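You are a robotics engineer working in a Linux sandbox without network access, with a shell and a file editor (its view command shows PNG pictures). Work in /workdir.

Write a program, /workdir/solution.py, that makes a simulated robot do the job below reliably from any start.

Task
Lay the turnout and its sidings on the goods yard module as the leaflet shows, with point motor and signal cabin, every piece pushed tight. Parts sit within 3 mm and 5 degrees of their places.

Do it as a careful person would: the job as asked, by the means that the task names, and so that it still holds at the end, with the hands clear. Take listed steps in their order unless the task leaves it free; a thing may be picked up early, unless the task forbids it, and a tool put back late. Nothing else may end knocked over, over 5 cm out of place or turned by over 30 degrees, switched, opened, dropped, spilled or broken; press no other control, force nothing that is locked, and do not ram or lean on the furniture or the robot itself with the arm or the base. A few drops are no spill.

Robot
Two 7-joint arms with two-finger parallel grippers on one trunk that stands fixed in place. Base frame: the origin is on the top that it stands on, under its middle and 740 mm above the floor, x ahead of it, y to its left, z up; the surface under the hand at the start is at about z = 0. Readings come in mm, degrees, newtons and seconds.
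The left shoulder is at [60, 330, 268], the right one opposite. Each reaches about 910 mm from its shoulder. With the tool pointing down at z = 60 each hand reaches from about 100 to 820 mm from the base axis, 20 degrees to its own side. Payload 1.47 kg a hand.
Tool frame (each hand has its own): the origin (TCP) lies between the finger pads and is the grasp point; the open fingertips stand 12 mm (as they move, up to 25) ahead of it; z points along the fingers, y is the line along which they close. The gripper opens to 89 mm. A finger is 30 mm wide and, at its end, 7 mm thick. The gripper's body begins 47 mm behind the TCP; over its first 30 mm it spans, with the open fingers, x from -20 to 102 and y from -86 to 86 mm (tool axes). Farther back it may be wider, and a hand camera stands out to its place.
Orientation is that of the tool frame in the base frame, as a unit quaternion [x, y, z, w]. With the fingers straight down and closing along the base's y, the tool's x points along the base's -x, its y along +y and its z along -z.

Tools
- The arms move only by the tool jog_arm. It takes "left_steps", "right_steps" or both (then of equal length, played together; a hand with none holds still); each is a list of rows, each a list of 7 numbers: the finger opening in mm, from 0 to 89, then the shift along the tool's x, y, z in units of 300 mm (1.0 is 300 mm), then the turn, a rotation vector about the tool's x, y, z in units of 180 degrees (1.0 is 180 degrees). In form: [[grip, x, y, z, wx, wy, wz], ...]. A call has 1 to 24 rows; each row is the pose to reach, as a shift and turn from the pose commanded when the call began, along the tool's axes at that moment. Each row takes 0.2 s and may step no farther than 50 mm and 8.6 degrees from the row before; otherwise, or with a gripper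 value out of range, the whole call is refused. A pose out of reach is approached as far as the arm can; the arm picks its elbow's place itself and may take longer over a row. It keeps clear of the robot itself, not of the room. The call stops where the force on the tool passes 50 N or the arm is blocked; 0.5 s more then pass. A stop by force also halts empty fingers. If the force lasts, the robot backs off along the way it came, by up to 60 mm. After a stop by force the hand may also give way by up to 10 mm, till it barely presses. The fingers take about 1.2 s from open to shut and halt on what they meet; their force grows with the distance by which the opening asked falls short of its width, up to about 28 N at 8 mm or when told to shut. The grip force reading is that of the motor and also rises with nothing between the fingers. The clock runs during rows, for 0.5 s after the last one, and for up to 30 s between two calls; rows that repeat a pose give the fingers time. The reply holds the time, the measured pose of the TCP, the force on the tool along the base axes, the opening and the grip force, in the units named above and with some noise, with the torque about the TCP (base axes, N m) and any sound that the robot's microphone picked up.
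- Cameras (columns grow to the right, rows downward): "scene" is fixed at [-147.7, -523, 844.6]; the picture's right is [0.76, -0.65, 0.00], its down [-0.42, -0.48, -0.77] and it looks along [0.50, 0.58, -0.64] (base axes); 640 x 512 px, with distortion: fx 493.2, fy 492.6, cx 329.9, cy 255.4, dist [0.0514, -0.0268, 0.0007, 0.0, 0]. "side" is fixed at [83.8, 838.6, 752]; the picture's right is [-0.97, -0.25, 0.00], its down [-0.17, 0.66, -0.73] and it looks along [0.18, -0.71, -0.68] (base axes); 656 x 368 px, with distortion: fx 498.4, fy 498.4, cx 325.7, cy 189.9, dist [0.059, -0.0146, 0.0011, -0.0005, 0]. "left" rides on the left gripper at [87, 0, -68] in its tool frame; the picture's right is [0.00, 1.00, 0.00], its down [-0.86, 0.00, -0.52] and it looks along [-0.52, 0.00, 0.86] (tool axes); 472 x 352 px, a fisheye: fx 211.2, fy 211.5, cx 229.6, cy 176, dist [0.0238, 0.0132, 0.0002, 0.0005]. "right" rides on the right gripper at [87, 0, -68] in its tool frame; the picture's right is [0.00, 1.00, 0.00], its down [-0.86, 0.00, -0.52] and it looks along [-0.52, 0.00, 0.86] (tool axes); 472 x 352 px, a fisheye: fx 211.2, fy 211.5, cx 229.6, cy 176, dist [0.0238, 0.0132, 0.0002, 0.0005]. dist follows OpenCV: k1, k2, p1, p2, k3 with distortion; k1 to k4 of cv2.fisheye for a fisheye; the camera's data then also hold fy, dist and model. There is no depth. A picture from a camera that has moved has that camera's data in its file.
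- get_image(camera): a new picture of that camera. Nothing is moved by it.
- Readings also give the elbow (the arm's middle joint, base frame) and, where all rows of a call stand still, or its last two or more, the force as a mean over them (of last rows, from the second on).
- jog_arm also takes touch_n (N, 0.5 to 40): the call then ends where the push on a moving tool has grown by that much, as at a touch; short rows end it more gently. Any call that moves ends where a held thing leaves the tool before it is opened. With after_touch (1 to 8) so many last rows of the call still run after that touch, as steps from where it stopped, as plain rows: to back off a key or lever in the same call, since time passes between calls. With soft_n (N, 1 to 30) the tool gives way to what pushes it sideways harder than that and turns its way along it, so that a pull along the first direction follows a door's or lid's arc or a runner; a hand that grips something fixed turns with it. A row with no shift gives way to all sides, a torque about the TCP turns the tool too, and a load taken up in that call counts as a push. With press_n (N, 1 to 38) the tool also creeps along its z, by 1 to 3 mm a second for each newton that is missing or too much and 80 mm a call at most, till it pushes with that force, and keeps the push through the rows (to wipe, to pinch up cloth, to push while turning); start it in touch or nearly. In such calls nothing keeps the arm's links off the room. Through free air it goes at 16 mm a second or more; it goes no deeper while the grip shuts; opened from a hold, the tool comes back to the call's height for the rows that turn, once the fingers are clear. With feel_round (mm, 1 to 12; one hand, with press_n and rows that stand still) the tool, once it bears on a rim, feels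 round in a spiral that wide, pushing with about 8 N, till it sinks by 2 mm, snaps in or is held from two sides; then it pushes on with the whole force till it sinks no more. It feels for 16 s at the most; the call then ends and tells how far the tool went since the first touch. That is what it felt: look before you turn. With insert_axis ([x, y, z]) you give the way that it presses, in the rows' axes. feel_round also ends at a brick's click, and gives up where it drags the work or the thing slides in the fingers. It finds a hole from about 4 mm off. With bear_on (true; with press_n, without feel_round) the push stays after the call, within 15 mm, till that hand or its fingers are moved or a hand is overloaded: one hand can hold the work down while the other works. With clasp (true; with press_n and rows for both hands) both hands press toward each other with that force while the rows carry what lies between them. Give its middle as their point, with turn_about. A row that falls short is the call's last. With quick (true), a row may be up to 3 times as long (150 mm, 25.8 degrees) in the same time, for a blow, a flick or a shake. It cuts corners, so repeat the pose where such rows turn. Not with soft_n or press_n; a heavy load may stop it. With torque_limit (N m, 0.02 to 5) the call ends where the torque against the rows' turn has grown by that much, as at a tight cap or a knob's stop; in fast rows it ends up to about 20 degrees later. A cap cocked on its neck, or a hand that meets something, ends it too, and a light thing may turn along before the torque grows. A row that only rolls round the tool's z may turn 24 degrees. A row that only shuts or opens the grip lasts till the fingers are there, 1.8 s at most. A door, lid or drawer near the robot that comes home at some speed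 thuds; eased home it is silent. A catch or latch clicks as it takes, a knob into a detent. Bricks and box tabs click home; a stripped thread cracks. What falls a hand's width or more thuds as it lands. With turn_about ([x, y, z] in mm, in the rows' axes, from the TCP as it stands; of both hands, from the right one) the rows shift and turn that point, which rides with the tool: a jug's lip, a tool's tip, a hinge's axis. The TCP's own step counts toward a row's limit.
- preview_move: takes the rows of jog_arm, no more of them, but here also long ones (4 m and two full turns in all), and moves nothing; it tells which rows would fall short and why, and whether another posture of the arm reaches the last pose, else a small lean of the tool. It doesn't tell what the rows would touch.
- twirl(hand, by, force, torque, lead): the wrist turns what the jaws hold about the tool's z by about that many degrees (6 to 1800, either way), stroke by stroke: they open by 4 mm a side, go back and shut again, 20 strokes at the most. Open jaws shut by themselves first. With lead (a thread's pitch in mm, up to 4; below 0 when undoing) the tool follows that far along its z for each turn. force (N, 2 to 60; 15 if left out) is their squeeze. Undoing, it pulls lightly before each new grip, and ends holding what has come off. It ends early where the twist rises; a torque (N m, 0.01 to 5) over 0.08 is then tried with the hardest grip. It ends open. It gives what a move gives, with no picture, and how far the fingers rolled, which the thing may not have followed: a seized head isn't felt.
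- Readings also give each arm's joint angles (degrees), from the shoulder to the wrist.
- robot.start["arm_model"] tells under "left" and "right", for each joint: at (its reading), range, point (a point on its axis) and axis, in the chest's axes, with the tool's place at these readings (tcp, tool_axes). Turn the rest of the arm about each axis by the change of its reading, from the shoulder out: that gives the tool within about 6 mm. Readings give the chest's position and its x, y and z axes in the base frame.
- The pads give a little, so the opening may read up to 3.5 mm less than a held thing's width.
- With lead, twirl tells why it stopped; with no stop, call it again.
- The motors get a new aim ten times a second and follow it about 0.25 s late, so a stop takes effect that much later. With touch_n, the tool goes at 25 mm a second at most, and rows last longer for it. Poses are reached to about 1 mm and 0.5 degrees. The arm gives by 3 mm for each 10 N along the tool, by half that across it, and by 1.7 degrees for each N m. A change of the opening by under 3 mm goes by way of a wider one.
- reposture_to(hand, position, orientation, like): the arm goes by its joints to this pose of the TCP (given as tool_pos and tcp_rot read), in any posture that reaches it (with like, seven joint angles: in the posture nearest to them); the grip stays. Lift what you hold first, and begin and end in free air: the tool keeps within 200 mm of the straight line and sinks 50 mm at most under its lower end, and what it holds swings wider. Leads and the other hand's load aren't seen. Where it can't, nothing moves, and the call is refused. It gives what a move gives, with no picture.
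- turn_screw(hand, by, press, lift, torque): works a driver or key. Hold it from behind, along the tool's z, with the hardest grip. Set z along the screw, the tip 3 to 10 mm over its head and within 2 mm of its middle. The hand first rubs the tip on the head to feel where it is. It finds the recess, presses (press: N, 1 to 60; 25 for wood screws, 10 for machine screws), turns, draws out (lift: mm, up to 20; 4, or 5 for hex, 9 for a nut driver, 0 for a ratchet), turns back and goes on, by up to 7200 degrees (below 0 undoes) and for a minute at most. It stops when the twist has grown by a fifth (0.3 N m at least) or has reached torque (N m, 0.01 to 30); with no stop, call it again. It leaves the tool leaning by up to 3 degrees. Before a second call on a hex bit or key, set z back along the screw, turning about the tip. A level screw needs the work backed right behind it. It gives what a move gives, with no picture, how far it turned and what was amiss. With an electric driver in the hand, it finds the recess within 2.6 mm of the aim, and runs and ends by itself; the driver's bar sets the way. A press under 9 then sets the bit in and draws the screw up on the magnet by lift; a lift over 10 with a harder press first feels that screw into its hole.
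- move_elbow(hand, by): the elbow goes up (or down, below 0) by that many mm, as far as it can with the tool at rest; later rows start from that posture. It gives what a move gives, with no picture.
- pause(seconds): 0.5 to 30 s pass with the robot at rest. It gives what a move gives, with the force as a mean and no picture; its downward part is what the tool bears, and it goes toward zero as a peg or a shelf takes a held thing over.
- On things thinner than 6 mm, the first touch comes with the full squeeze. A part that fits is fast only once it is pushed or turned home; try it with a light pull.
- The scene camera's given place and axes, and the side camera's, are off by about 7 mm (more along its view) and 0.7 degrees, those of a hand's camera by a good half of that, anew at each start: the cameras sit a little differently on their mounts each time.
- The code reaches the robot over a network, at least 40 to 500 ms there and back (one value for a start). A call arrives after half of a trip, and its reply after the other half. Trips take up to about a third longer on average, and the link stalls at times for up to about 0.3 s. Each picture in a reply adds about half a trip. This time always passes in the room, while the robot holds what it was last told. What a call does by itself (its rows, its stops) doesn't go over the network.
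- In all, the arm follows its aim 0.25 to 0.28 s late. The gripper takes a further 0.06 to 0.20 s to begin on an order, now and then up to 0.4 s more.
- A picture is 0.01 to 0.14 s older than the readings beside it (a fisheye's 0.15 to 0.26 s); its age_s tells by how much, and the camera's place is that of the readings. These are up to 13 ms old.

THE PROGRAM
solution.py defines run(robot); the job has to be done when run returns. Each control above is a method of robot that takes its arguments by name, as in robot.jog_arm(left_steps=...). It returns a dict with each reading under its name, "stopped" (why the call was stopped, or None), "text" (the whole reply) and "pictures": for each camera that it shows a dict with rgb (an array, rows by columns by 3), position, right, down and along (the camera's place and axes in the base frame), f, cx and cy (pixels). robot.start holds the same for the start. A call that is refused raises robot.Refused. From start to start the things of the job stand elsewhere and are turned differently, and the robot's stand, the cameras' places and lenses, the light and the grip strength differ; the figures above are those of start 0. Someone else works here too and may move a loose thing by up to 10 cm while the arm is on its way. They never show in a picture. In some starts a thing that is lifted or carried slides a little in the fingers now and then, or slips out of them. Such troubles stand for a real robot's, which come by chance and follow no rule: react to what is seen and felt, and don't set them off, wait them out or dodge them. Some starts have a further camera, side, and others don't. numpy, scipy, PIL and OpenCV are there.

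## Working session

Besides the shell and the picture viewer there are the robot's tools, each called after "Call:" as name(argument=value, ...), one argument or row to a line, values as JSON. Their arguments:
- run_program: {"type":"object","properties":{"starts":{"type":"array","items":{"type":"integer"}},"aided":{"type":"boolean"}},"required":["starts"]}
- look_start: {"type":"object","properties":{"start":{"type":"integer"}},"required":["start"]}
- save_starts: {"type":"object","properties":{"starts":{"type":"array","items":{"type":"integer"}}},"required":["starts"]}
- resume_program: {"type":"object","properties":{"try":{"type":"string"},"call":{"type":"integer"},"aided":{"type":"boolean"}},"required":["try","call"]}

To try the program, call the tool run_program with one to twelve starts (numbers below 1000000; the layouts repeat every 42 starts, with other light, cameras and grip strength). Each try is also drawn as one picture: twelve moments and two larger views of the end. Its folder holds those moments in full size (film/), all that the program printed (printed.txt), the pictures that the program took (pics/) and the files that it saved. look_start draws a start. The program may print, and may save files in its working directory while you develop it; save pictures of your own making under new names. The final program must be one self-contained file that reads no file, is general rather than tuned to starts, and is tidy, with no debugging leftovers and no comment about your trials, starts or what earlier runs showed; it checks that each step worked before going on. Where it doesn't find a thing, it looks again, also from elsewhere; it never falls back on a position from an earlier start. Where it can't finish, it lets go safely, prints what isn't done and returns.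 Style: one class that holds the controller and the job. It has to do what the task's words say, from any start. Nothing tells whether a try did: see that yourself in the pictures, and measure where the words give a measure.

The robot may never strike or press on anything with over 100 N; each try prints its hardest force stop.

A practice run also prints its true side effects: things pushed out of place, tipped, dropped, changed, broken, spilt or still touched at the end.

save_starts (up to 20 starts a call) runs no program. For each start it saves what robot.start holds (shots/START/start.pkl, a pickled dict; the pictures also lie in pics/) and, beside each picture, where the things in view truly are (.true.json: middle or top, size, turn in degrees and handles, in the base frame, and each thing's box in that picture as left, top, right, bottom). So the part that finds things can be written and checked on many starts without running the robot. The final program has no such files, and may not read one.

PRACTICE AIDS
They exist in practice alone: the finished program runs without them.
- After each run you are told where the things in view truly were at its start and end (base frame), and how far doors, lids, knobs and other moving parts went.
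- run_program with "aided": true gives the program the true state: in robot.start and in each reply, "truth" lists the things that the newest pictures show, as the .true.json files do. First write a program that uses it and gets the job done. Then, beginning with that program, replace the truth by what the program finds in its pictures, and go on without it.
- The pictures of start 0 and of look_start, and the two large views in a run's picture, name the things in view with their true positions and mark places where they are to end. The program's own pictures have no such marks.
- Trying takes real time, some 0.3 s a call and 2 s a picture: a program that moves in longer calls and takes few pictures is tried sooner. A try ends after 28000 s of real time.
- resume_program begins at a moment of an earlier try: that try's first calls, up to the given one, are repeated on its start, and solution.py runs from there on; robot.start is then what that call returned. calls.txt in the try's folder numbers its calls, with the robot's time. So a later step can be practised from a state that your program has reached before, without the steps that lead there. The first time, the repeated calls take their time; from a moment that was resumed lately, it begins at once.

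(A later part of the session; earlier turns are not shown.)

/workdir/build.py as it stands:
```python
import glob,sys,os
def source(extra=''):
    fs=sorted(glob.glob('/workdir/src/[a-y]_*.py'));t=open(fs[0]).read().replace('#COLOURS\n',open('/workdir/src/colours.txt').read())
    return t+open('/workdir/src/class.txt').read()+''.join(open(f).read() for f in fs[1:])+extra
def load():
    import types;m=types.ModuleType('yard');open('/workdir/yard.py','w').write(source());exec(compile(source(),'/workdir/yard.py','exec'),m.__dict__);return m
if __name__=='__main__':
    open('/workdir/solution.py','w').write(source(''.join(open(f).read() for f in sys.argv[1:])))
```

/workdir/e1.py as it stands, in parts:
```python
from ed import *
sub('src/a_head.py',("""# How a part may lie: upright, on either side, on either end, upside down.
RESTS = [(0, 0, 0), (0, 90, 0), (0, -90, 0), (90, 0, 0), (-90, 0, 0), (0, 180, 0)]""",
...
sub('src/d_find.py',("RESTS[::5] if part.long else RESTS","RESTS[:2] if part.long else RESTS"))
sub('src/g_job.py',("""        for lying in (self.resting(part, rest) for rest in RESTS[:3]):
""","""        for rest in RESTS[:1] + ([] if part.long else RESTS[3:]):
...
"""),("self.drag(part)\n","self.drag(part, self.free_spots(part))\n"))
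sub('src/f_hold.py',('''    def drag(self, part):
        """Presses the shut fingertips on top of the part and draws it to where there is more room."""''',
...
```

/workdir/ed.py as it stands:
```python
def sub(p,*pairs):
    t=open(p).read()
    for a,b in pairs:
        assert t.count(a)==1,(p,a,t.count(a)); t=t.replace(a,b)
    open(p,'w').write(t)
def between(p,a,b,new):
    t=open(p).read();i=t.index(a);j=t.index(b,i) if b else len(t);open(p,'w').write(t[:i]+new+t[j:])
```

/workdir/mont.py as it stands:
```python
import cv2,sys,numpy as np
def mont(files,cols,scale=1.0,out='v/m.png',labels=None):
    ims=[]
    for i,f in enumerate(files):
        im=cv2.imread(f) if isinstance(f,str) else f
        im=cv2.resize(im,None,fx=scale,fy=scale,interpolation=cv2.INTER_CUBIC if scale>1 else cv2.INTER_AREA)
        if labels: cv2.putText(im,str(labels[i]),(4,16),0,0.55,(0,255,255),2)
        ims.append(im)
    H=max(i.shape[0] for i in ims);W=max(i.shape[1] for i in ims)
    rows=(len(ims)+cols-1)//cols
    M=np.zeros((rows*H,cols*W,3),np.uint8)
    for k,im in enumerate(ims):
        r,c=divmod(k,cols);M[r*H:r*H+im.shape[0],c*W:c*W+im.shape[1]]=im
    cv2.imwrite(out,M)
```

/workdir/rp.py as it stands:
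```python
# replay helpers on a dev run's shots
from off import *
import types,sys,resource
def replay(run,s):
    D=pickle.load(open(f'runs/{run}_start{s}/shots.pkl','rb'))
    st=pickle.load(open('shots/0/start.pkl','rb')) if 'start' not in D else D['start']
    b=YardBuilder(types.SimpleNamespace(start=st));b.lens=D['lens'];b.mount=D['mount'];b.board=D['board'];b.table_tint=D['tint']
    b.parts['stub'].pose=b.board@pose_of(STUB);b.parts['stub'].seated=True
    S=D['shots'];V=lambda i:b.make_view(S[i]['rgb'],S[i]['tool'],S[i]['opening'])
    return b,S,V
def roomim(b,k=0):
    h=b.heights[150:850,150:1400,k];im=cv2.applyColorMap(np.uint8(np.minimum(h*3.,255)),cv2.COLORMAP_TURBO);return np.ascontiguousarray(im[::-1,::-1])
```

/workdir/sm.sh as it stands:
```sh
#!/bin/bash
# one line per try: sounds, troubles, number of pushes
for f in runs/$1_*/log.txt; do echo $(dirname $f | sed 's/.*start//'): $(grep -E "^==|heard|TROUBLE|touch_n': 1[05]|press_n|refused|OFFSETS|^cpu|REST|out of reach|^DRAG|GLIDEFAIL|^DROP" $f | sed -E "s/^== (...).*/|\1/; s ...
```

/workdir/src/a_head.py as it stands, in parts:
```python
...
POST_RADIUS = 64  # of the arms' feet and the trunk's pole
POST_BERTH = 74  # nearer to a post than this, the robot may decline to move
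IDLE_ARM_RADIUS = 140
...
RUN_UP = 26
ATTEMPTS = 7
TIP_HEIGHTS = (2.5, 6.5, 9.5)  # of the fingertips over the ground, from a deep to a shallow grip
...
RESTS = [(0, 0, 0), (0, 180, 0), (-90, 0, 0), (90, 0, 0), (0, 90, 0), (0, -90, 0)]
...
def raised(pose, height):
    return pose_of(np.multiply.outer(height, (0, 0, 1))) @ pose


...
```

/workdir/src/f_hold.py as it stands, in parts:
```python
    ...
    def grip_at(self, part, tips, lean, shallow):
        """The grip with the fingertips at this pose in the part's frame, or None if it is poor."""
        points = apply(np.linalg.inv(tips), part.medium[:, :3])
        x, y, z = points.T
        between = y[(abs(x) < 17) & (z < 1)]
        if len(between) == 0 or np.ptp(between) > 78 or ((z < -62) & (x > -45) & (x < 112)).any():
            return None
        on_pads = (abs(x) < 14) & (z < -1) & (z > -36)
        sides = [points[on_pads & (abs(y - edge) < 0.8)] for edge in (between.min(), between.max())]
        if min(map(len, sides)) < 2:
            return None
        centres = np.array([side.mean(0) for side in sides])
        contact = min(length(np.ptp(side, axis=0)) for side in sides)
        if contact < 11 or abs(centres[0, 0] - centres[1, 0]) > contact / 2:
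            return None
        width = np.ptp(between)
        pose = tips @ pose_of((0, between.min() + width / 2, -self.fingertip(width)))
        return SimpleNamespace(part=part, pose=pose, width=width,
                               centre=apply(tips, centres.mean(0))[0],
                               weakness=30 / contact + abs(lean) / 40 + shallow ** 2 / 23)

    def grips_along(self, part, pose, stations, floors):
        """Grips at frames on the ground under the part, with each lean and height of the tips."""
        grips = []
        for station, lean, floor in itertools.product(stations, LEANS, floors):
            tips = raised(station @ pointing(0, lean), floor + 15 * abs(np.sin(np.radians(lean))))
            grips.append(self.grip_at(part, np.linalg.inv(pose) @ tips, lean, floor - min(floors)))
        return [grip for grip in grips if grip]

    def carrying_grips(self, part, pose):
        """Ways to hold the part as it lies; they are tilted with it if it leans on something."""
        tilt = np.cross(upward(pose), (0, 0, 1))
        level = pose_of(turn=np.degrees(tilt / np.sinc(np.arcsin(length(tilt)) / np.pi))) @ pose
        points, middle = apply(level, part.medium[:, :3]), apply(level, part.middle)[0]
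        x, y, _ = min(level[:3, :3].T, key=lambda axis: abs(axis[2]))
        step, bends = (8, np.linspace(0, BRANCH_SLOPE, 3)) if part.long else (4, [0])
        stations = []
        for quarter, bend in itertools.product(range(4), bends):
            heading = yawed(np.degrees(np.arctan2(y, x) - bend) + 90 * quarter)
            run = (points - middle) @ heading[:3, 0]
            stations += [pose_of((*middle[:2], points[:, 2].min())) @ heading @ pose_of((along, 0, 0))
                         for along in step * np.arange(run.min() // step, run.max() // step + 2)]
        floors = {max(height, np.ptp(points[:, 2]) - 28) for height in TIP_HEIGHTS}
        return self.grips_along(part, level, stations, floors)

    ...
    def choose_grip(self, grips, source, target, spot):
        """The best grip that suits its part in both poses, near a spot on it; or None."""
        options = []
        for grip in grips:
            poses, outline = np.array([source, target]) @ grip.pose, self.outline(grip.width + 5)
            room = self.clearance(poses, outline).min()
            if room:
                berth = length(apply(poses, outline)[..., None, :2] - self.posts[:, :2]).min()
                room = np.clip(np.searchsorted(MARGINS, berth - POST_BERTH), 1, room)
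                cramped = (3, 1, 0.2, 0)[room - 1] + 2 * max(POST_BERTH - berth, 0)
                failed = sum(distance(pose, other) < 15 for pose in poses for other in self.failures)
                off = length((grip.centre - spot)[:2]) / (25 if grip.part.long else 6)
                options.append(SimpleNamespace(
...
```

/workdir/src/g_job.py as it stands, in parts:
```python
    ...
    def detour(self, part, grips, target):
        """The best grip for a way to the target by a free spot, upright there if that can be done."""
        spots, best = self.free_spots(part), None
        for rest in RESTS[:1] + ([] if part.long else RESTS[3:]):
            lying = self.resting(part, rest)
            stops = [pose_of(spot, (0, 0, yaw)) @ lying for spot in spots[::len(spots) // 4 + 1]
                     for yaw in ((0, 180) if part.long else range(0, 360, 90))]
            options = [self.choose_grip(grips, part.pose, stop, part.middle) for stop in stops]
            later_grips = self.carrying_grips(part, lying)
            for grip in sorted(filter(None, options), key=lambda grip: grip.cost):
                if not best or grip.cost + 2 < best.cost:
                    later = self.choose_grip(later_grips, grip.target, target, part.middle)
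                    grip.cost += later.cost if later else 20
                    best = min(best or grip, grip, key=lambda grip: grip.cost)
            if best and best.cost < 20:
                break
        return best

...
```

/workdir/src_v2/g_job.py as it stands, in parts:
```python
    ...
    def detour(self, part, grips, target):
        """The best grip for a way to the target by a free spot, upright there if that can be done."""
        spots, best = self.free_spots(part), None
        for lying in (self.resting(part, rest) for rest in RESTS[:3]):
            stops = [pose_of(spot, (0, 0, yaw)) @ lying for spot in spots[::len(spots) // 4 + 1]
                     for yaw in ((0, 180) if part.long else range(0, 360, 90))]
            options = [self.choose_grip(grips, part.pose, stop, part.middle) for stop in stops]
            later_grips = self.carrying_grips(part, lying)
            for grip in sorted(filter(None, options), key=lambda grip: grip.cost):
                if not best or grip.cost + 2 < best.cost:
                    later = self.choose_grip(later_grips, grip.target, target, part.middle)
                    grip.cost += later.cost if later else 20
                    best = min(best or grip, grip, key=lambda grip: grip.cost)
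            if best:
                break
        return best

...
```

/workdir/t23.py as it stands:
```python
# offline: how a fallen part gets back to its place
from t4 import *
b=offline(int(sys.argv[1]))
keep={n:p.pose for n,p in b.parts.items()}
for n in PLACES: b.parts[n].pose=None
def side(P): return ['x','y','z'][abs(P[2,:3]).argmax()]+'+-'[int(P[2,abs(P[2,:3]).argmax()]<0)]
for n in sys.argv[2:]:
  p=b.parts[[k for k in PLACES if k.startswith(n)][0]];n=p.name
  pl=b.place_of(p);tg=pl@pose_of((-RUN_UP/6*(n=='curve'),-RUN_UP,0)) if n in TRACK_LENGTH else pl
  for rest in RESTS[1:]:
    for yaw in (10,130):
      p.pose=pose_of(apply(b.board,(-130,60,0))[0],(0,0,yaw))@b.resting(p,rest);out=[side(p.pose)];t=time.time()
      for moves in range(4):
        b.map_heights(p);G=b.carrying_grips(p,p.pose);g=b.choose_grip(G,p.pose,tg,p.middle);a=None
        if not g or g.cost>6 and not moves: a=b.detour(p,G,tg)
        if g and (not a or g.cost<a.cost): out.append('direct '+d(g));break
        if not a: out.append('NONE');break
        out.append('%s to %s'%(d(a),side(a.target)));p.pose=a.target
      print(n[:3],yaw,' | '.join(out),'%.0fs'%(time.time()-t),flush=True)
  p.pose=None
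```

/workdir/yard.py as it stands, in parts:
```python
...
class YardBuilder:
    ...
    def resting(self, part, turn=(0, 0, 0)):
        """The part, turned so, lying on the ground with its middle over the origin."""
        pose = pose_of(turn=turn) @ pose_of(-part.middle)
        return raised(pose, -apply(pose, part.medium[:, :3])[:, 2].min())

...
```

```bash
cat /tmp/a.txt /tmp/b.txt; cd /workdir; tail -c 900 mock.py
```

```text
fee 10 z- | L-14 w22+14 c22.5 to y+ | L-14 w22+14 c10.6 to z+ | direct L0 w22+14 c1.7 170s
fee 130 z- | L-14 w22+14 c22.4 to y+ | L-14 w22+5 c18.4 to z+ | direct L0 w22+14 c1.4 273s
fee 10 y- | direct L-29 w22+14 c7.6 13s
fee 130 y- | direct L-29 w22+14 c8.0 14s
fee 10 y+ | L-29 w22+14 c10.2 to z+ | direct L0 w22+14 c1.7 15s
fee 130 y+ | L-14 w22+14 c9.2 to z+ | direct L0 w22+14 c1.7 16s
con 10 z- | L-14 w22+14 c12.3 to y+ | direct L-14 w22+14 c9.3 69s
con 130 z- | L-14 w22+14 c12.7 to y+ | direct L-14 w22+14 c9.3 136s
con 10 y- | L-14 w22+14 c5.9 to z+ | direct L0 w22+14 c1.4 23s
con 130 y- | L-14 w22+14 c6.3 to z+ | direct L0 w22+14 c1.4 24s
con 10 y+ | direct L-29 w22+14 c8.6 18s
con 130 y+ | L-14 w22+14 c8.7 to z+ | direct L0 w22+14 c2.1 23s
con 10 x- | L-14 w17+14 c14.5 to y+ | direct L-14 w22+14 c8.8 56s
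con 130 x- | L-14 w17+14 c14.6 to y+ | direct L-29 w22+14 c8.8 58s
con 10 x+ | L-14 w17+14 c14.2 to y+ | direct L-14 w22+14 c8.7 44s
con 130 x+ | L60 w16+14 c9.5 to z+ | direct L0 w22+14 c1.7 21s
p.middle)[0])
            q=pose_of((r*np.cos(a),r*np.sin(a),0))@c@yawed(rnd.uniform(-30,30))@np.linalg.inv(c)@old;P=apply(q,p.coarse[:,:3])
            if b.gap_to_parts(P).min()>12 and length(P[:,None,:2]-b.posts[:,:2]).min()>78 and P[:,0].max()<b.board[0,3]-70 and P[:,0].min()>70: old=q;break
        p.pose=old
    b.map_room()
if __name__=='__main__':
  import io,contextlib
  for s in map(int,sys.argv[1:]):
    b=offline(s%42);b.__class__=Mock;b.log=[];b.w=b.high=b.cost=0;t=time.time()
    if s>=42: scatter(b,random.Random(s),4)
    b.setj(b.readings['left_joint angles']);b.aim=b.tool();b.survey(0)
    try:
        with contextlib.redirect_stdout(io.StringIO()):
            for n in PLACES: b.persist(b.parts[n])
        b.inspect(2)
    except Trouble as e: b.log.append('FAIL '+str(e))
    print(s,'%.0fs rows %.0f cost %.1f'%(time.time()-t,b.rows,b.cost),*b.log,sep=' | ',flush=True)
```

```bash
cd /workdir; kill -- -$(cat /tmp/bash_jobs.1000/5f1cc55aaa21/pid); python - <<'EOF'
from ed import *
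sub('src/g_job.py',("if best and best.cost < 20:","if best:"))
EOF
sed -i 's/for yaw in (10,130)/for yaw in (50,)/' t23.py
export OMP_NUM_THREADS=1; timeout 560 python t23.py 0 fee lev red > /tmp/a.txt & timeout 560 python t23.py 0 poi sig > /tmp/b.txt; wait; cat /tmp/a.txt /tmp/b.txt
```

```text
fee 50 z- | L-14 w22+14 c24.2 to y+ | L-14 w22+14 c9.1 to z+ | direct L0 w22+14 c1.8 139s
fee 50 y- | L-14 w17+14 c26.3 to x- | L-14 w17+14 c24.3 to y+ | L-14 w22+14 c9.4 to z+ | direct L0 w22+14 c1.7 152s
fee 50 y+ | L-14 w22+14 c9.2 to z+ | direct L0 w22+14 c1.7 15s
fee 50 x- | L0 w17+14 c25.8 to y+ | L-14 w22+14 c9.2 to z+ | direct L0 w22+14 c1.8 81s
fee 50 x+ | L-14 w20+14 c27.4 to y+ | L0 w22+14 c25.3 to y+ | L0 w22+14 c25.0 to y+ | L0 w22+14 c25.0 to y+ 169s
poi 50 z- | L-14 w42+14 c24.6 to x- | L-14 w18+14 c24.6 to y+ | L0 w18+14 c22.7 to y+ | L0 w18+14 c22.7 to y+ 191s
poi 50 y- | L-29 w18+14 c26.3 to x- | L-14 w18+14 c24.6 to y+ | L0 w18+14 c22.7 to y+ | L0 w18+14 c22.7 to y+ 102s
poi 50 y+ | L0 w18+14 c22.9 to y+ | L0 w18+14 c22.7 to y+ | L0 w18+14 c22.7 to y+ | L0 w18+14 c22.7 to y+ 82s
poi 50 x- | L0 w18+14 c21.5 to x- | L-14 w18+14 c24.1 to y+ | L0 w18+14 c22.7 to y+ | L0 w18+14 c22.7 to y+ 138s
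```

```bash
cd /workdir; python - <<'EOF'
from ed import *
sub('src/g_job.py',("""        for rest in RESTS[:1] + ([] if part.long else RESTS[3:]):
            lying = self.resting(part, rest)
""","""        for rest, height in STOPOVERS[:2] if part.long else STOPOVERS:
            lying = raised(self.resting(part, rest), height)
"""))
sub('src/a_head.py',("LEANS =","""# How a part may be put down on its way, and from what height if the fingers are then under it.
STOPOVERS = [(RESTS[0], 0), (RESTS[0], 10), (RESTS[4], 6), (RESTS[5], 6), (RESTS[3], 0)]
LEANS ="""))
sub('src/f_hold.py',("""        for grip in grips:
            poses, outline""","""        for grip in (grip for grip in grips if (target @ grip.pose)[2, 2] < -0.2):
            poses, outline"""),
("floors = {max(height, np.ptp(points[:, 2]) - 28) for height in TIP_HEIGHTS}",
 "floors = np.maximum(TIP_HEIGHTS, np.ptp(points[:, 2]) - (28, 28, 18))"))
sub('src/f_hold.py',("return self.grips_along(part, level, stations, floors)","return self.grips_along(part, level, stations, set(floors))"))
EOF
export OMP_NUM_THREADS=1; timeout 560 python t23.py 0 fee lev red > /tmp/a.txt & timeout 560 python t23.py 0 poi sig con > /tmp/b.txt; wait; cat /tmp/a.txt /tmp/b.txt
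```

```text
fee 50 z- | L-14 w71+14 c23.6 to x- | L60 w71+14 c9.0 to z+ | direct L0 w22+14 c1.9 25s
fee 50 y- | L-14 w17+14 c26.0 to x- | L0 w71+14 c22.6 to x- | L0 w71+14 c22.6 to x- | L0 w71+14 c22.6 to x- 162s
fee 50 y+ | L-14 w22+14 c9.2 to z+ | direct L0 w22+14 c1.7 8s
fee 50 x- | L60 w71+14 c7.9 to z+ | direct L0 w22+14 c1.8 12s
fee 50 x+ | L60 w71+14 c8.1 to z+ | direct L0 w22+14 c1.4 7s
lev 50 z- | L-14 w63+14 c23.9 to x- | L60 w63+14 c8.3 to z+ | direct L0 w22+14 c1.7 12s
lev 50 y- | L-14 w17+14 c25.1 to x- | L0 w17+14 c21.3 to x- | L0 w17+14 c21.3 to x- | L0 w17+14 c21.3 to x- 148s
lev 50 y+ | direct L-29 w22+14 c8.7 7s
lev 50 x- | L60 w63+14 c7.4 to z+ | direct L0 w22+14 c1.6 13s
lev 50 x+ | L60 w63+14 c7.8 to z+ | direct L0 w22+14 c1.2 12s
red 50 z- | L-14 w53+14 c11.8 to x- | direct L60 w4+14 c7.8 19s
red 50 y- | L-29 w26+14 c14.0 to x- | direct L60 w4+14 c8.5 21s
red 50 y+ | direct L-29 w22+14 c8.1 7s
red 50 x- | L60 w4+14 c8.6 to z+ | direct L0 w22+14 c2.0 11s
red 50 x+ | L60 w4+14 c8.5 to z+ | direct L0 w22+14 c1.3 9s
poi 50 z- | L-14 w42+14 c23.6 to x- | L-14 w42+14 c8.2 to z+ | direct L0 w42+14 c3.9 36s
poi 50 y- | L-14 w18+14 c25.5 to x- | L-14 w42+14 c7.6 to z+ | direct L0 w42+14 c3.9 38s
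poi 50 y+ | L-14 w14+14 c14.9 to z+ | direct L30 w42+14 c4.0 12s
poi 50 x- | L-14 w42+14 c7.7 to z+ | direct L0 w42+14 c3.9 25s
poi 50 x+ | L-14 w42+9 c7.2 to z+ | direct L0 w42+14 c3.8 22s
sig 50 z- | L-14 w40+14 c13.2 to x- | direct L-14 w44+6 c10.9 33s
sig 50 y- | L-14 w24+14 c6.4 to z+ | direct L0 w44+14 c1.4 15s
sig 50 y+ | L-14 w28+14 c5.8 to z+ | direct L0 w44+14 c1.7 15s
sig 50 x- | L-14 w44+14 c5.0 to z+ | direct L0 w44+14 c1.8 31s
sig 50 x+ | L-14 w44+14 c5.2 to z+ | direct L0 w44+14 c1.4 16s
con 50 z- | L-14 w53+14 c13.2 to x- | direct L60 w16+14 c9.0 15s
con 50 y- | L-29 w28+14 c14.5 to x- | direct L60 w16+14 c9.7 28s
con 50 y+ | direct L-29 w22+14 c8.6 9s
con 50 x- | L60 w16+14 c10.1 to z+ | direct L0 w22+14 c2.1 14s
con 50 x+ | L60 w16+14 c9.9 to z+ | direct L0 w22+14 c1.4 7s
```

```bash
cd /workdir; python - <<'EOF'
from ed import *
sub('src/f_hold.py',("if len(between) == 0 or np.ptp(between) > 78 or ((z < -62) & (x > -45) & (x < 112)).any():",
"at_palm = (z < -62) & (x > -45) & (x < 112)\n        if len(between) == 0 or not 12 < np.ptp(between) < 78 or at_palm.any():"))
sub('src/g_job.py',("""            later_grips = self.carrying_grips(part, lying)
""","""            later_grips = self.carrying_grips(part, lying)
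            righting = np.linalg.inv(lying) @ raised(self.resting(part), STOPOVERS[1][1])
"""),("""                    later = self.choose_grip(later_grips, grip.target, target, part.middle)
""","""                    goal = grip.target @ righting if any(rest) else target
                    later = self.choose_grip(later_grips, grip.target, goal, part.middle)
"""))
EOF
sed -i 's/for yaw in (50,)/for yaw in (-100,170)/; s/RESTS\[1:\]/RESTS[1:2]+RESTS[4:]/' t23.py
export OMP_NUM_THREADS=1; timeout 570 python t23.py 0 fee lev red > /tmp/a.txt & timeout 570 python t23.py 0 poi sig con > /tmp/b.txt; wait; cat /tmp/a.txt /tmp/b.txt
```

```text
fee -100 z- | L-14 w71+14 c11.0 to x- | L60 w71+14 c9.0 to z+ | direct L0 w22+14 c1.9 27s
fee 170 z- | L-14 w71+14 c10.8 to x+ | L60 w71+14 c8.6 to z+ | direct L0 w22+14 c1.4 25s
fee -100 x- | L60 w71+14 c7.5 to z+ | direct L0 w22+14 c1.9 16s
fee 170 x- | L0 w71+14 c9.6 to x- | L60 w71+14 c8.5 to z+ | direct L0 w22+14 c1.9 73s
fee -100 x+ | L60 w71+14 c7.8 to z+ | direct L0 w22+14 c1.4 13s
fee 170 x+ | L0 w71+14 c9.6 to x+ | L60 w71+14 c7.6 to z+ | direct L15 w22+14 c1.8 58s
lev -100 z- | L-14 w63+14 c11.1 to x- | L60 w63+14 c8.6 to z+ | direct L0 w22+14 c1.6 19s
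lev 170 z- | L-14 w63+14 c10.6 to x+ | L60 w63+14 c8.1 to z+ | direct L0 w22+14 c1.4 22s
lev -100 x- | L60 w63+14 c7.2 to z+ | direct L0 w22+14 c1.7 12s
lev 170 x- | L0 w17+14 c8.2 to x- | L60 w63+14 c6.6 to z+ | direct L0 w22+14 c1.6 71s
lev -100 x+ | L60 w63+14 c7.6 to z+ | direct L0 w22+14 c1.4 13s
lev 170 x+ | L0 w17+14 c8.2 to x+ | L60 w63+14 c6.3 to z+ | direct L0 w22+14 c1.2 79s
red -100 z- | L-14 w53+14 c11.2 to x- | L60 w53+14 c8.9 to z+ | direct L0 w22+14 c1.8 27s
red 170 z- | L-14 w53+14 c10.7 to x+ | L60 w53+14 c8.3 to z+ | direct L0 w22+14 c1.6 22s
red -100 x- | L60 w53+14 c7.3 to z+ | direct L0 w22+14 c1.8 9s
red 170 x- | L0 w46+14 c9.2 to x- | L60 w53+14 c7.4 to z+ | direct L0 w22+14 c2.1 35s
red -100 x+ | L60 w53+14 c7.8 to z+ | direct L0 w22+14 c1.6 9s
poi -100 z- | L-14 w42+14 c8.3 to x- | L-14 w42+14 c8.2 to z+ | direct L0 w42+14 c3.9 40s
poi 170 z- | L-14 w42+14 c5.9 to x+ | L-14 w42+14 c8.1 to z+ | direct L30 w42+14 c4.4 61s
poi -100 x- | L-14 w42+14 c8.0 to z+ | direct L0 w42+14 c3.9 24s
poi 170 x- | L0 w18+14 c5.9 to x- | L-14 w42+14 c8.2 to z+ | direct L0 w42+14 c3.9 61s
poi -100 x+ | L-14 w42+14 c7.7 to z+ | direct L30 w42+14 c4.4 22s
poi 170 x+ | L-14 w42+9 c7.4 to z+ | direct L0 w42+14 c3.8 22s
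sig -100 z- | L-14 w40+14 c5.7 to x- | direct L-14 w44+6 c10.9 20s
sig 170 z- | L-14 w40+14 c5.3 to x+ | L-14 w44+14 c5.6 to z+ | direct L0 w44+14 c1.4 57s
sig -100 x- | L-14 w44+14 c5.5 to z+ | direct L0 w44+14 c1.9 28s
sig 170 x- | L-14 w40+14 c6.7 to z+ | direct L0 w44+14 c1.9 42s
sig -100 x+ | L-14 w44+14 c4.5 to z+ | direct L0 w44+14 c1.4 32s
sig 170 x+ | L-14 w44+14 c4.7 to z+ | direct L0 w44+14 c1.4 25s
con -100 z- | L-14 w53+14 c11.8 to x- | direct L60 w16+14 c9.7 22s
con 170 z- | L-14 w53+14 c11.4 to x+ | L60 w16+14 c11.0 to z+ | direct L0 w22+14 c1.7 23s
con -100 x- | direct L60 w16+14 c9.1 6s
con 170 x- | L0 w28+14 c10.1 to x- | direct L60 w16+14 c10.6 29s
con -100 x+ | L60 w16+14 c10.2 to z+ | direct L0 w22+14 c1.6 7s
```

```bash
cd /workdir; for s in 18 23; do echo "--- $s"; awk '/^DROP/{exit} {print}' runs/031_start$s/log.txt | grep -E "GRASP|reach|\?\?|TROUBLE|FOUND" | cut -c1-420; done
```

```text
--- 18
FOUND board [440.  167.5] -0.0 fee(192.1 316.6 -7.1) tur(330.2 336.3 6.0) lev(205.4 194.9 9.2) red(245.4 66.3 40.2) cur(350.7 26.6 0.0) con(299.0 -115.5 31.7) poi(331.8 155.1 93.6) sig(137.1 64.2 -16.0)
GRASP fee(192.1 316.1 -6.9) yaw -97 lean 45 w22.0 o31.0 cost5.0 [ -0.  -30.5  12.7] to [456. 382.]
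   jog 98 {'touch_n': 4} [190.6, 305.9, 63.4] [-0.4 -1.2 32.4] [ 27 -24  36 175 -15  62 150] F [1.0, 0.8, -0.4] o 31.2 ["left hand out of reach, approached as far as the arm can: row 4 (row 4: the arm would meet the robot's body; short by 4.0 mm and 0.0 degrees)"]
TROUBLE the fingers did not get down to the feeder
FOUND board [440.  167.5] -0.0 fee(191.5 316.2 -7.3) tur(329.6 336.2 6.3) lev(205.3 194.7 9.1) red(245.1 66.2 40.0) cur(350.8 25.4 0.3) con(299.2 -115.3 32.7) poi(331.7 154.8 94.3) sig(137.2 63.7 -16.6)
GRASP fee(192.0 316.3 -7.3) yaw 83 lean 45 w22.0 o31.0 cost5.0 [  0.  -30.3  12.7] to [456. 382.]
   jog 181 {'touch_n': 4} [191.8, 323.2, 65.7] [-0.9  0.3 34.7] [ -14  -25  -34  174   16   63 -151] F [-0.1, -0.3, -0.1] o 30.8 ["left hand out of reach, approached as far as the arm can: row 3 (row 3: the arm would meet the robot's body; short by 3.0 mm and 0.0 degrees)"]
TROUBLE the fingers did not get down to the feeder
FOUND board [440.  167.5] -0.0 fee(191.9 315.6 -7.9) tur(330.4 336.2 6.0) lev(205.4 194.4 8.7) red(245.5 66.2 38.7) cur(351.6 26.2 0.3) con(299.1 -115.3 30.7) poi(331.5 154.9 94.3) sig(137.4 64.5 -15.6)
GRASP fee(192.1 316.2 -6.9) yaw -97 lean 60 w22.0 o31.0 cost5.8 [ -0.  -31.7  12.6] to [456. 382.]
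--- 23
FOUND board [439.8 167.7] 0.01 fee(164.0 340.6 25.0) tur(327.7 287.4 10.4) lev(243.8 171.1 1.6) red(249.3 -18.1 15.1) cur(338.3 48.7 -9.8) con(316.5 -82.5 -30.2) poi(191.7 240.4 -93.2) sig(183.1 39.1 -165.6)
GRASP fee(163.9 340.6 25.7) yaw -64 lean 60 w22.0 o31.0 cost7.2 [ -0.  -38.4  12.4] to [455.8 382.2]
   ?? [173. 322.  88.] it found no way there; nothing moved
   jog 134  [172.9, 321.6, 103.5] [-0.2  0.  15.4] [-26 -17  73 159  -7  82 158] F [-0.2, -0.2, -0.6] o 30.8 ["left hand out of reach, approached as far as the arm can: row 2 (row 2: the arm would meet the robot's body; short by 15.0 mm and 0.0 degrees)"]
TROUBLE found no way to the feeder
FOUND board [439.8 167.7] 0.01 fee(163.9 340.6 25.5) tur(327.3 286.9 10.1) lev(243.5 171.4 1.9) red(248.8 -18.5 16.0) cur(338.3 49.9 -9.4) con(316.3 -82.9 -31.3) poi(191.4 240.2 -92.6) sig(182.8 38.7 -166.5)
GRASP fee(164.0 340.7 26.0) yaw 116 lean -30 w22.0 o31.0 cost8.4 [ -0.  -58.   11.2] to [455.8 382.2]
```

```bash
cd /workdir; python build.py dev.py x3.py; python -c "import ast;ast.parse(open('solution.py').read())"; ls runs | tail -5; ls runs/031_start18 | head -20
```

```text
030_start23
031_start0
031_start13
031_start18
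031_start23
calls.txt
film
film.png
log.txt
pics
printed.txt
shots.pkl
solution.py
```

```bash
cd /workdir; sed -i 's/^POST_BERTH = 74/POST_BERTH = 78/; s/^ATTEMPTS = 7/ATTEMPTS = 9/' src/a_head.py; python build.py dev.py x3.py
```

```text
(no output)
```

Call:
run_program(
  starts=[0,18],
)

```text
start 0: the program ran to its end; ended at 2315 s after 1014 calls; force stops 0; side effects: none; picture: runs/032_start0/film.png
truly, at the start (base frame, mm): feeder track section middle [220.0, 350.0, 10.0], turned 13.0 degrees; turnout section middle [342.0, 245.0, 9.0], turned -4.0 degrees; level crossing section middle [212.0, 241.0, 9.0], turned -29.0 degrees; red buffer stop middle [279.0, 68.0, 13.0], turned -21.0 degrees; curved track section middle [357.0, 11.0, 9.0], turned 10.0 degrees; concrete buffer stop middle [321.0, -154.0, 14.0], turned 13.0 degrees; point motor middle [169.0, 41.0, 9.0], turned 175.0 degrees; signal cabin middle [157.0, 371.0, 23.0], turned -145.0 degrees; oil bottle middle [437.0, 536.0, 36.0], turned -90.0 degrees; viaduct leaflet middle [684.0, -457.0, 133.0], turned -90.0 degrees; swab tube middle [437.0, 591.0, 43.0], turned -90.0 degrees; rail cleaner bottle middle [437.0, 652.0, 48.0], turned -90.0 degrees; pier footing middle [365.0, -337.0, 11.0], turned -93.0 degrees; pier footing middle [365.0, -274.0, 11.0], turned -91.0 degrees; pier cap middle [365.0, -399.0, 9.0], turned -87.0 degrees; pier footing middle [365.0, -213.0, 11.0], turned -91.0 degrees
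truly, at the end (base frame, mm): feeder track section middle [456.0, 379.0, 22.0], turned 0.0 degrees; turnout section middle [443.0, 228.0, 21.0], turned 0.0 degrees; level crossing section middle [456.0, 81.0, 21.0], turned 0.0 degrees; red buffer stop middle [456.0, 30.0, 25.0], turned 0.0 degrees; curved track section middle [278.0, 20.0, 9.0], turned 155.0 degrees; concrete buffer stop middle [321.0, -154.0, 14.0], turned 13.0 degrees; point motor middle [169.0, 41.0, 9.0], turned 175.0 degrees; signal cabin middle [157.0, 371.0, 23.0], turned -145.0 degrees; stone abutment middle [250.0, -214.0, 31.0], turned 94.0 degrees; pier footing middle [365.0, -213.0, 11.0], turned -91.0 degrees; goods yard leaflet middle [659.0, 104.0, 133.0], turned -92.0 degrees; girder span middle [297.0, -265.0, 8.0], turned -92.0 degrees; track deck middle [242.0, -457.0, 8.0], turned -90.0 degrees; girder span middle [297.0, -394.0, 8.0], turned -93.0 degrees
Looking again: dropped the feeder.
Looking again: dropped the turnout.
Looking again: dropped the level crossing.
Looking again: dropped the red buffer stop.
Looking again: the red buffer stop was not found.
Looking again: dropped the curve.
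Looking again: found no grip on the curve.
Looking again: found no grip on the curve.
Looking again: found no grip on the curve.
Looking again: found no grip on the curve.
Looking again: found no grip on the curve.
Looking again: found no grip on the curve.
Looking again: found no grip on the curve.
Looking again: found no grip on the curve.
Giving up: the curve could not be fitted.
Not done: curve, concrete buffer stop, point motor, signal cabin.

start 18: the program ran to its end; ended at 2612 s after 1022 calls; force stops 0; side effects: none; picture: runs/032_start18/film.png
truly, at the start (base frame, mm): feeder track section middle [192.0, 317.0, 10.0], turned -7.0 degrees; turnout section middle [330.0, 336.0, 9.0], turned 6.0 degrees; level crossing section middle [206.0, 195.0, 9.0], turned 10.0 degrees; red buffer stop middle [245.0, 66.0, 13.0], turned 40.0 degrees; curved track section middle [350.0, 25.0, 9.0], turned 0.0 degrees; concrete buffer stop middle [299.0, -115.0, 14.0], turned 31.0 degrees; point motor middle [332.0, 155.0, 9.0], turned 4.0 degrees; signal cabin middle [137.0, 64.0, 23.0], turned -105.0 degrees; oil bottle middle [437.0, 536.0, 36.0], turned -90.0 degrees; swab tube middle [437.0, 591.0, 43.0], turned -90.0 degrees; rail cleaner bottle middle [437.0, 652.0, 48.0], turned -90.0 degrees; goods yard leaflet middle [653.0, 203.0, 133.0], turned -95.0 degrees; pier footing middle [365.0, -213.0, 11.0], turned -91.0 degrees; grey cleaning caddy middle [187.0, 615.0, 12.0], turned -90.0 degrees; stone abutment middle [250.0, -214.0, 31.0], turned 94.0 degrees; pier footing middle [365.0, -274.0, 11.0], turned -91.0 degrees
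truly, at the end (base frame, mm): feeder track section middle [456.0, 379.0, 22.0], turned 0.0 degrees; turnout section middle [442.0, 228.0, 21.0], turned 0.0 degrees; level crossing section middle [455.0, 81.0, 21.0], turned 0.0 degrees; red buffer stop middle [344.0, 21.0, 31.0], turned 21.0 degrees; curved track section middle [352.0, 24.0, 9.0], turned 0.0 degrees; concrete buffer stop middle [299.0, -115.0, 14.0], turned 31.0 degrees; point motor middle [332.0, 155.0, 9.0], turned 4.0 degrees; signal cabin middle [137.0, 64.0, 23.0], turned -105.0 degrees; pier footing middle [365.0, -274.0, 11.0], turned -91.0 degrees; pier footing middle [365.0, -337.0, 11.0], turned -93.0 degrees; pier footing middle [365.0, -213.0, 11.0], turned -91.0 degrees; pier cap middle [365.0, -399.0, 9.0], turned -87.0 degrees; girder span middle [297.0, -265.0, 8.0], turned -92.0 degrees; girder span middle [297.0, -394.0, 8.0], turned -93.0 degrees; stone abutment middle [250.0, -214.0, 31.0], turned 94.0 degrees; track deck middle [242.0, -457.0, 8.0], turned -90.0 degrees
Looking again: dropped the feeder.
Looking again: the fingers did not get down to the feeder.
Looking again: found no grip on the feeder.
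Looking again: found no grip on the feeder.
Looking again: found no grip on the feeder.
Looking again: the feeder slipped out of the fingers.
Looking again: the feeder slipped out of the fingers.
Looking again: dropped the turnout.
Looking again: dropped the level crossing.
Looking again: dropped the red buffer stop.
Looking again: something else was taken for the red buffer stop.
Looking again: the red buffer stop was not found.
Looking again: something else was taken for the red buffer stop.
Looking again: something else was taken for the red buffer stop.
Looking again: something else was taken for the red buffer stop.
Looking again: something else was taken for the red buffer stop.
Looking again: something else was taken for the red buffer stop.
Looking again: something else was taken for the red buffer stop.
Giving up: the red buffer stop could not be fitted.
Not done: red buffer stop, curve, concrete buffer stop, point motor, signal cabin.
```

```bash
cd /workdir; ./sm.sh 032; cat t17.py; grep -E "^DROP|^REST|^GRASP|^DRAG|TROUBLE|FOUND" runs/032_start0/log.txt | awk '/DROP curve/{p=1} p' | cut -c1-200 | head -24; echo; grep -E "^DROP|^REST|^GRASP|^DRAG|TROUBLE|FOUND|!!|reach" runs/032_start18/log.txt | cut -c1-170 | head -60
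```

```text
0: |fee DROP T(dropped the feeder) |fee R[-1.0, 0.0, 0.0]F r s |tur DROP T(dropped the turnout) |tur r DRAG FEEL r s |lev DROP T(dropped the level crossing) |lev r s |red DROP T(dropped the red buffer stop) |red r s |cur DROP T(dropped the curve) |cur R[-0.0, 0.0, -1.0]F DRAG FEEL R[-0.0, 0.0, -1.0]F DRAG FEEL R[-0.0, 0.0, -1.0]F DRAG FEEL R[-0.0, 0.0, -1.0]F DRAG FEEL R[-0.0, 0.0, -1.0]F T(found no grip on the curve) |cur R[-0.0, 0.0, -1.0]F DRAG FEEL R[-0.0, 0.0, -1.0]F DRAG FEEL R[-0.0, 0.0, -1.0]F DRAG FEEL R[-0.0, 0.0, -1.0]F DRAG FEEL R[-0.0, 0.0, -1.0]F T(found no grip on the curve) |cur R[-0.0, 0.0, -1.0]F DRAG FEEL R[-0.0, 0.0, -1.0]F DRAG FEEL R[-0.0, 0.0, -1.0]F DRAG FEEL R[-0.0, 0.0, -1.0]F DRAG FEEL R[-0.0, 0.0, -1.0]F T(found no grip on the curve) |cur R[-0.0, 0.0, -1.0]F DRAG FEEL R[-0.0, 0.0, -1.0]F DRAG FEEL R[-0.0, 0.0, -1.0]F DRAG FEEL R[-0.0, 0.0, -1.0]F DRAG FEEL R[-0.0, 0.0, -1.0]F T(found no grip on the curve) |cur R[-0.0, 0.0, -1.0]F DRAG FEEL R[-0.0, 0.0, -1.0]F DRAG FEEL R[-0.0, 0.0, -1.0]F DRAG FEEL R[-0.0, 0.0, -1.0]F DRAG FEEL R[-0.0, 0.0, -1.0]F T(found no grip on the curve) |cur R[-0.0, 0.0, -1.0]F DRAG FEEL R[-0.0, 0.0, -1.0]F DRAG FEEL R[-0.0, 0.0, -1.0]F DRAG FEEL R[-0.0, 0.0, -1.0]F DRAG FEEL R[-0.0, 0.0, -1.0]F T(found no grip on the curve) |cur R[-0.0, 0.0, -1.0]F DRAG FEEL R[-0.0, 0.0, -1.0]F DRAG FEEL R[-0.0, 0.0, -1.0]F DRAG FEEL R[-0.0, 0.0, -1.0]F DRAG FEEL R[-0.0, 0.0, -1.0]F T(found no grip on the curve) |cur R[-0.0, 0.0, -1.0]F DRAG FEEL R[-0.0, 0.0, -1.0]F DRAG FEEL R[-0.0, 0.0, -1.0]F DRAG FEEL R[-0.0, 0.0, -1.0]F DRAG FEEL R[-0.0, 0.0, -1.0]F T(found no grip on the curve) cpu 971 600
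18: |fee DROP T(dropped the feeder) |fee R[-0.0, 0.0, -1.0]F T(fingers did not get down to ) |fee R[0.14, 0.01, -0.99]F R[1.0, 0.0, 0.0]F R[1.0, 0.0, 0.0]F R[1.0, 0.0, 0.0]F R[1.0, 0.0, 0.0]F T(found no grip on the feeder) |fee R[1.0, 0.0, 0.0]F R[1.0, 0.0, 0.0]F R[1.0, 0.0, 0.0]F R[1.0, 0.0, 0.0]F R[1.0, 0.0, 0.0]F T(found no grip on the feeder) |fee R[1.0, 0.0, 0.0]F R[1.0, 0.0, 0.0]F R[1.0, 0.0, 0.0]F R[1.0, 0.0, 0.0]F R[1.0, 0.0, 0.0]F T(found no grip on the feeder) |fee R[1.0, 0.0, 0.0]F R[1.0, 0.0, 0.0]F R[1.0, 0.0, 0.0]F R[1.0, 0.0, 0.0]F T(feeder slipped out of the fi) |fee R[1.0, 0.0, 0.0]F R[1.0, 0.0, 0.0]F R[1.0, 0.0, 0.0]F R[1.0, 0.0, 0.0]F T(feeder slipped out of the fi) |fee r s |tur DROP T(dropped the turnout) |tur r s |lev DROP T(dropped the level crossing) |lev r s |red DROP T(dropped the red buffer stop) |red r T(something else was taken for) |red R[-0.0, 0.0, -1.0]F T(something else was taken for) |red R[-0.0, 0.0, -1.0]F T(something else was taken for) |red R[-0.0, 0.0, -1.0]F T(something else was taken for) |red R[-0.0, 0.0, -1.0]F T(something else was taken for) |red R[-0.0, 0.0, -1.0]F T(something else was taken for) |red R[-0.0, 0.0, -1.0]F T(something else was taken for) cpu 1532 584
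from rp import *
from mont import mont
# crops around a point in the best views among a range of shots: run:s:x:y:R:from:to
ims=[]
for a in sys.argv[1:]:
    run,s,x,y,R,i0,i1=a.split(':');b,S,V=replay(run,int(s));P=np.array([float(x),float(y),10]);R=float(R);sc=[]
    for i in range(len(S))[int(i0):int(i1) or None]:
        v=types.SimpleNamespace(tool=S[i]['tool']);c=b.project(v,P);sc.append((length(c-(230,130))/100+length(b.eye(v)-P)/100,i,c,length(b.eye(v)-P)))
    for _,i,c,d in sorted(sc,key=lambda q:q[0])[:2]:
        K=170/(R*211/d);M=np.array([[K,0,170-K*c[0]],[0,K,170-K*c[1]]]);im=cv2.warpAffine(S[i]['rgb'][...,::-1],M,(340,340),flags=cv2.INTER_CUBIC);cv2.putText(im,f'{s}:{i}',(5,20),0,.6,(0,0,255),2);ims.append(im)
mont(ims,4,1)
DROP curve [381.1   7.6  31.8]
TROUBLE dropped the curve
FOUND board [440.1 167.3] 0.01 cur(337.9 18.3 170.4) con(321.0 -153.9 14.2) poi(168.8 41.4 -95.8) sig(158.0 370.3 -54.5)
REST [-0.0, 0.0, -1.0] [339.4  13.4   9.3] False
DRAG cur(338.3 17.5 170.3)
REST [-0.0, 0.0, -1.0] [303.3  14.    9.3] False
DRAG cur(302.3 18.1 167.6)
REST [-0.0, 0.0, -1.0] [286.8 -16.9   9.3] False
DRAG cur(285.8 -12.7 167.6)
REST [-0.0, 0.0, -1.0] [304.2  11.5   9.3] False
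DRAG cur(303.2 15.5 168.1)
REST [-0.0, 0.0, -1.0] [286.3  42.3   9.3] False
TROUBLE found no grip on the curve
FOUND board [440.1 167.3] 0.01 cur(285.6 46.7 168.7) con(321.5 -154.0 13.2) poi(169.0 41.5 -95.1) sig(157.4 370.6 -56.9)
REST [-0.0, 0.0, -1.0] [286.4  42.8   9.3] False
DRAG cur(285.3 46.9 168.8)
REST [-0.0, 0.0, -1.0] [302.3  15.9   9.3] False
DRAG cur(301.3 20.0 168.8)
REST [-0.0, 0.0, -1.0] [287.8 -13.    9.3] False
DRAG cur(286.8 -8.9 168.9)
REST [-0.0, 0.0, -1.0] [252.1 -14.4   9.3] False
DRAG cur(251.9 -10.2 156.7)
REST [-0.0, 0.0, -1.0] [285.  -15.4   9.3] False
TROUBLE found no grip on the curve

FOUND board [439.8 167.5] -0.04 fee(191.9 316.6 -7.4) tur(329.8 336.2 6.0) lev(205.4 194.6 9.0) red(245.5 66.0 39.7) cur(350.7 25.5 0.3) con(299.0 -115.7 30.8) poi(331.7 
GRASP fee(192.0 316.4 -7.1) yaw 173 lean -30 w64.0 o78.0 cost5.9 [ -2.1 -32.   13.7] to [229.6 -30.6]
DROP feeder [269.9  46.8  47.3]
TROUBLE dropped the feeder
FOUND board [439.8 167.5] -0.04 fee(312.4 60.3 168.6) tur(330.3 336.7 6.2) lev(205.6 194.9 8.6) red(245.5 66.5 39.3) cur(352.7 25.5 -0.0) con(299.6 -115.8 32.1) poi(331.8
REST [-0.0, 0.0, -1.0] [312.5  56.8  11.7] False
GRASP fee(313.2 60.0 169.2) yaw 169 lean -15 w70.8 o75.8 cost31.1 [ -3.9 -28.8   6.2] to [ 236.4 -104.5]
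TROUBLE the fingers did not get down to the feeder
FOUND board [439.8 167.5] -0.04 fee(309.7 90.8 169.9) tur(330.7 336.0 6.0) lev(205.3 194.6 8.7) red(245.2 66.6 39.8) cur(353.1 25.4 -0.0) con(299.2 -115.1 29.9) poi(331.2
REST [0.14, 0.01, -0.99] [307.8  87.5  10.6] False
GRASP fee(308.3 90.8 168.3) yaw -12 lean -7 w70.8 o76.8 cost26.2 [  4.3 -28.8   6.2] to [237.5  -5.6]
REST [1.0, 0.0, 0.0] [234.2 -35.1  11.1] False
GRASP fee(232.2 -31.9 1.6) yaw 2 lean 0 w70.8 o84.8 cost22.5 [  1.3 -28.8   8.2] to [237.5  -5.6]
REST [1.0, 0.0, 0.0] [230.7 -36.9  11.1] False
GRASP fee(228.8 -33.6 -1.1) yaw -1 lean 0 w70.8 o84.8 cost22.5 [  1.3 -28.8   8.2] to [237.5  -5.6]
REST [1.0, 0.0, 0.0] [230.4 -37.6  11.1] False
GRASP fee(228.5 -34.3 -0.5) yaw -0 lean 0 w70.8 o84.8 cost22.5 [  1.3 -28.8   8.2] to [237.5  -5.6]
REST [1.0, 0.0, 0.0] [230.2 -37.4  11.1] False
TROUBLE found no grip on the feeder
FOUND board [439.8 167.5] -0.04 fee(230.7 -33.7 53.5) tur(330.1 335.9 6.2) lev(205.8 194.1 9.4) red(245.6 65.9 38.3) cur(352.7 25.5 0.0) con(299.4 -115.9 30.5) poi(331.6 
REST [1.0, 0.0, 0.0] [230.4 -37.1  11.1] False
GRASP fee(228.6 -33.8 -0.7) yaw -1 lean 0 w70.8 o84.8 cost22.5 [  1.3 -28.8   8.2] to [237.5  -5.6]
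REST [1.0, 0.0, 0.0] [230.7 -37.4  11.1] False
GRASP fee(228.8 -34.1 -0.4) yaw -0 lean 0 w70.8 o84.8 cost22.5 [  1.3 -28.8   8.2] to [237.5  -5.6]
REST [1.0, 0.0, 0.0] [229.7 -37.7  11.1] False
GRASP fee(227.8 -34.4 -1.0) yaw -1 lean 0 w70.8 o84.8 cost22.5 [  1.3 -28.8   8.2] to [237.5  -5.6]
REST [1.0, 0.0, 0.0] [231.1 -38.3  11.1] False
GRASP fee(229.2 -35.0 -0.2) yaw -0 lean 0 w70.8 o84.8 cost22.5 [  1.3 -28.8   8.2] to [237.5  -5.6]
REST [1.0, 0.0, 0.0] [230.9 -37.6  11.1] False
TROUBLE found no grip on the feeder
FOUND board [439.8 167.5] -0.04 fee(228.8 -34.7 101.0) tur(329.7 335.7 6.1) lev(205.6 194.6 9.2) red(245.2 65.7 39.6) cur(352.5 24.6 0.2) con(299.3 -116.3 32.1) poi(331.5
REST [1.0, 0.0, 0.0] [230.9 -37.5  11.1] False
GRASP fee(229.1 -34.1 -2.5) yaw -2 lean 0 w70.8 o84.8 cost22.5 [  1.3 -28.8   8.2] to [237.5  -5.6]
REST [1.0, 0.0, 0.0] [229.4 -38.4  11.1] False
GRASP fee(227.5 -35.2 -0.5) yaw -1 lean 0 w70.8 o84.8 cost22.5 [  1.3 -28.8   8.2] to [237.5  -5.6]
REST [1.0, 0.0, 0.0] [230.1 -37.8  11.1] False
GRASP fee(228.2 -34.5 -0.6) yaw -1 lean 0 w70.8 o84.8 cost22.5 [  1.3 -28.8   8.2] to [237.5  -5.6]
REST [1.0, 0.0, 0.0] [229.2 -37.5  11.1] False
GRASP fee(227.3 -34.2 -0.6) yaw -1 lean 0 w70.8 o84.8 cost22.5 [  1.3 -28.8   8.2] to [237.5  -5.6]
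REST [1.0, 0.0, 0.0] [230.6 -37.   11.1] False
TROUBLE found no grip on the feeder
FOUND board [439.8 167.5] -0.04 fee(231.4 -33.7 49.8) tur(330.5 336.6 6.2) lev(205.3 194.2 8.6) red(245.1 66.3 39.8) cur(353.1 25.6 0.7) con(299.2 -115.6 30.5) poi(331.4 
REST [1.0, 0.0, 0.0] [230.3 -37.   11.1] False
GRASP fee(228.4 -33.7 -0.6) yaw -1 lean 0 w70.8 o84.8 cost22.5 [  1.3 -28.8   8.2] to [237.5  -5.6]
REST [1.0, 0.0, 0.0] [229.4 -37.8  11.1] False
GRASP fee(227.6 -34.6 -0.8) yaw -1 lean 0 w70.8 o84.8 cost22.5 [  1.3 -28.8   8.2] to [237.5  -5.6]
REST [1.0, 0.0, 0.0] [230.8 -38.4  11.1] False
GRASP fee(228.9 -35.1 -1.2) yaw -1 lean 0 w70.8 o84.8 cost22.5 [  1.3 -28.8   8.2] to [237.5  -5.6]
REST [1.0, 0.0, 0.0] [229.8 -38.3  11.1] False
GRASP fee(227.9 -34.9 -0.8) yaw -1 lean 0 w70.8 o84.8 cost22.5 [  1.3 -28.8   8.2] to [237.5  -5.6]
   !! the feeder slipped out of the fingers
TROUBLE the feeder slipped out of the fingers
FOUND board [439.8 167.5] -0.04 fee(230.9 -32.9 74.7) tur(330.1 336.0 6.0) lev(205.5 194.9 9.0) red(245.2 66.3 39.1) cur(352.5 25.9 -0.4) con(299.2 -115.2 30.7) poi(331.7
REST [1.0, 0.0, 0.0] [232.1 -36.8  11.1] False
GRASP fee(229.9 -33.7 4.4) yaw 4 lean 0 w70.8 o84.8 cost22.5 [  1.3 -28.8   8.2] to [237.5  -5.6]
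REST [1.0, 0.0, 0.0] [230.1 -37.6  11.1] False
GRASP fee(228.2 -34.3 -0.9) yaw -1 lean 0 w70.8 o84.8 cost22.5 [  1.3 -28.8   8.2] to [237.5  -5.6]
REST [1.0, 0.0, 0.0] [229.8 -38.2  11.1] False
GRASP fee(227.9 -34.9 -1.1) yaw -1 lean 0 w70.8 o84.8 cost22.5 [  1.3 -28.8   8.2] to [237.5  -5.6]
REST [1.0, 0.0, 0.0] [228.8 -36.8  11.1] False
```

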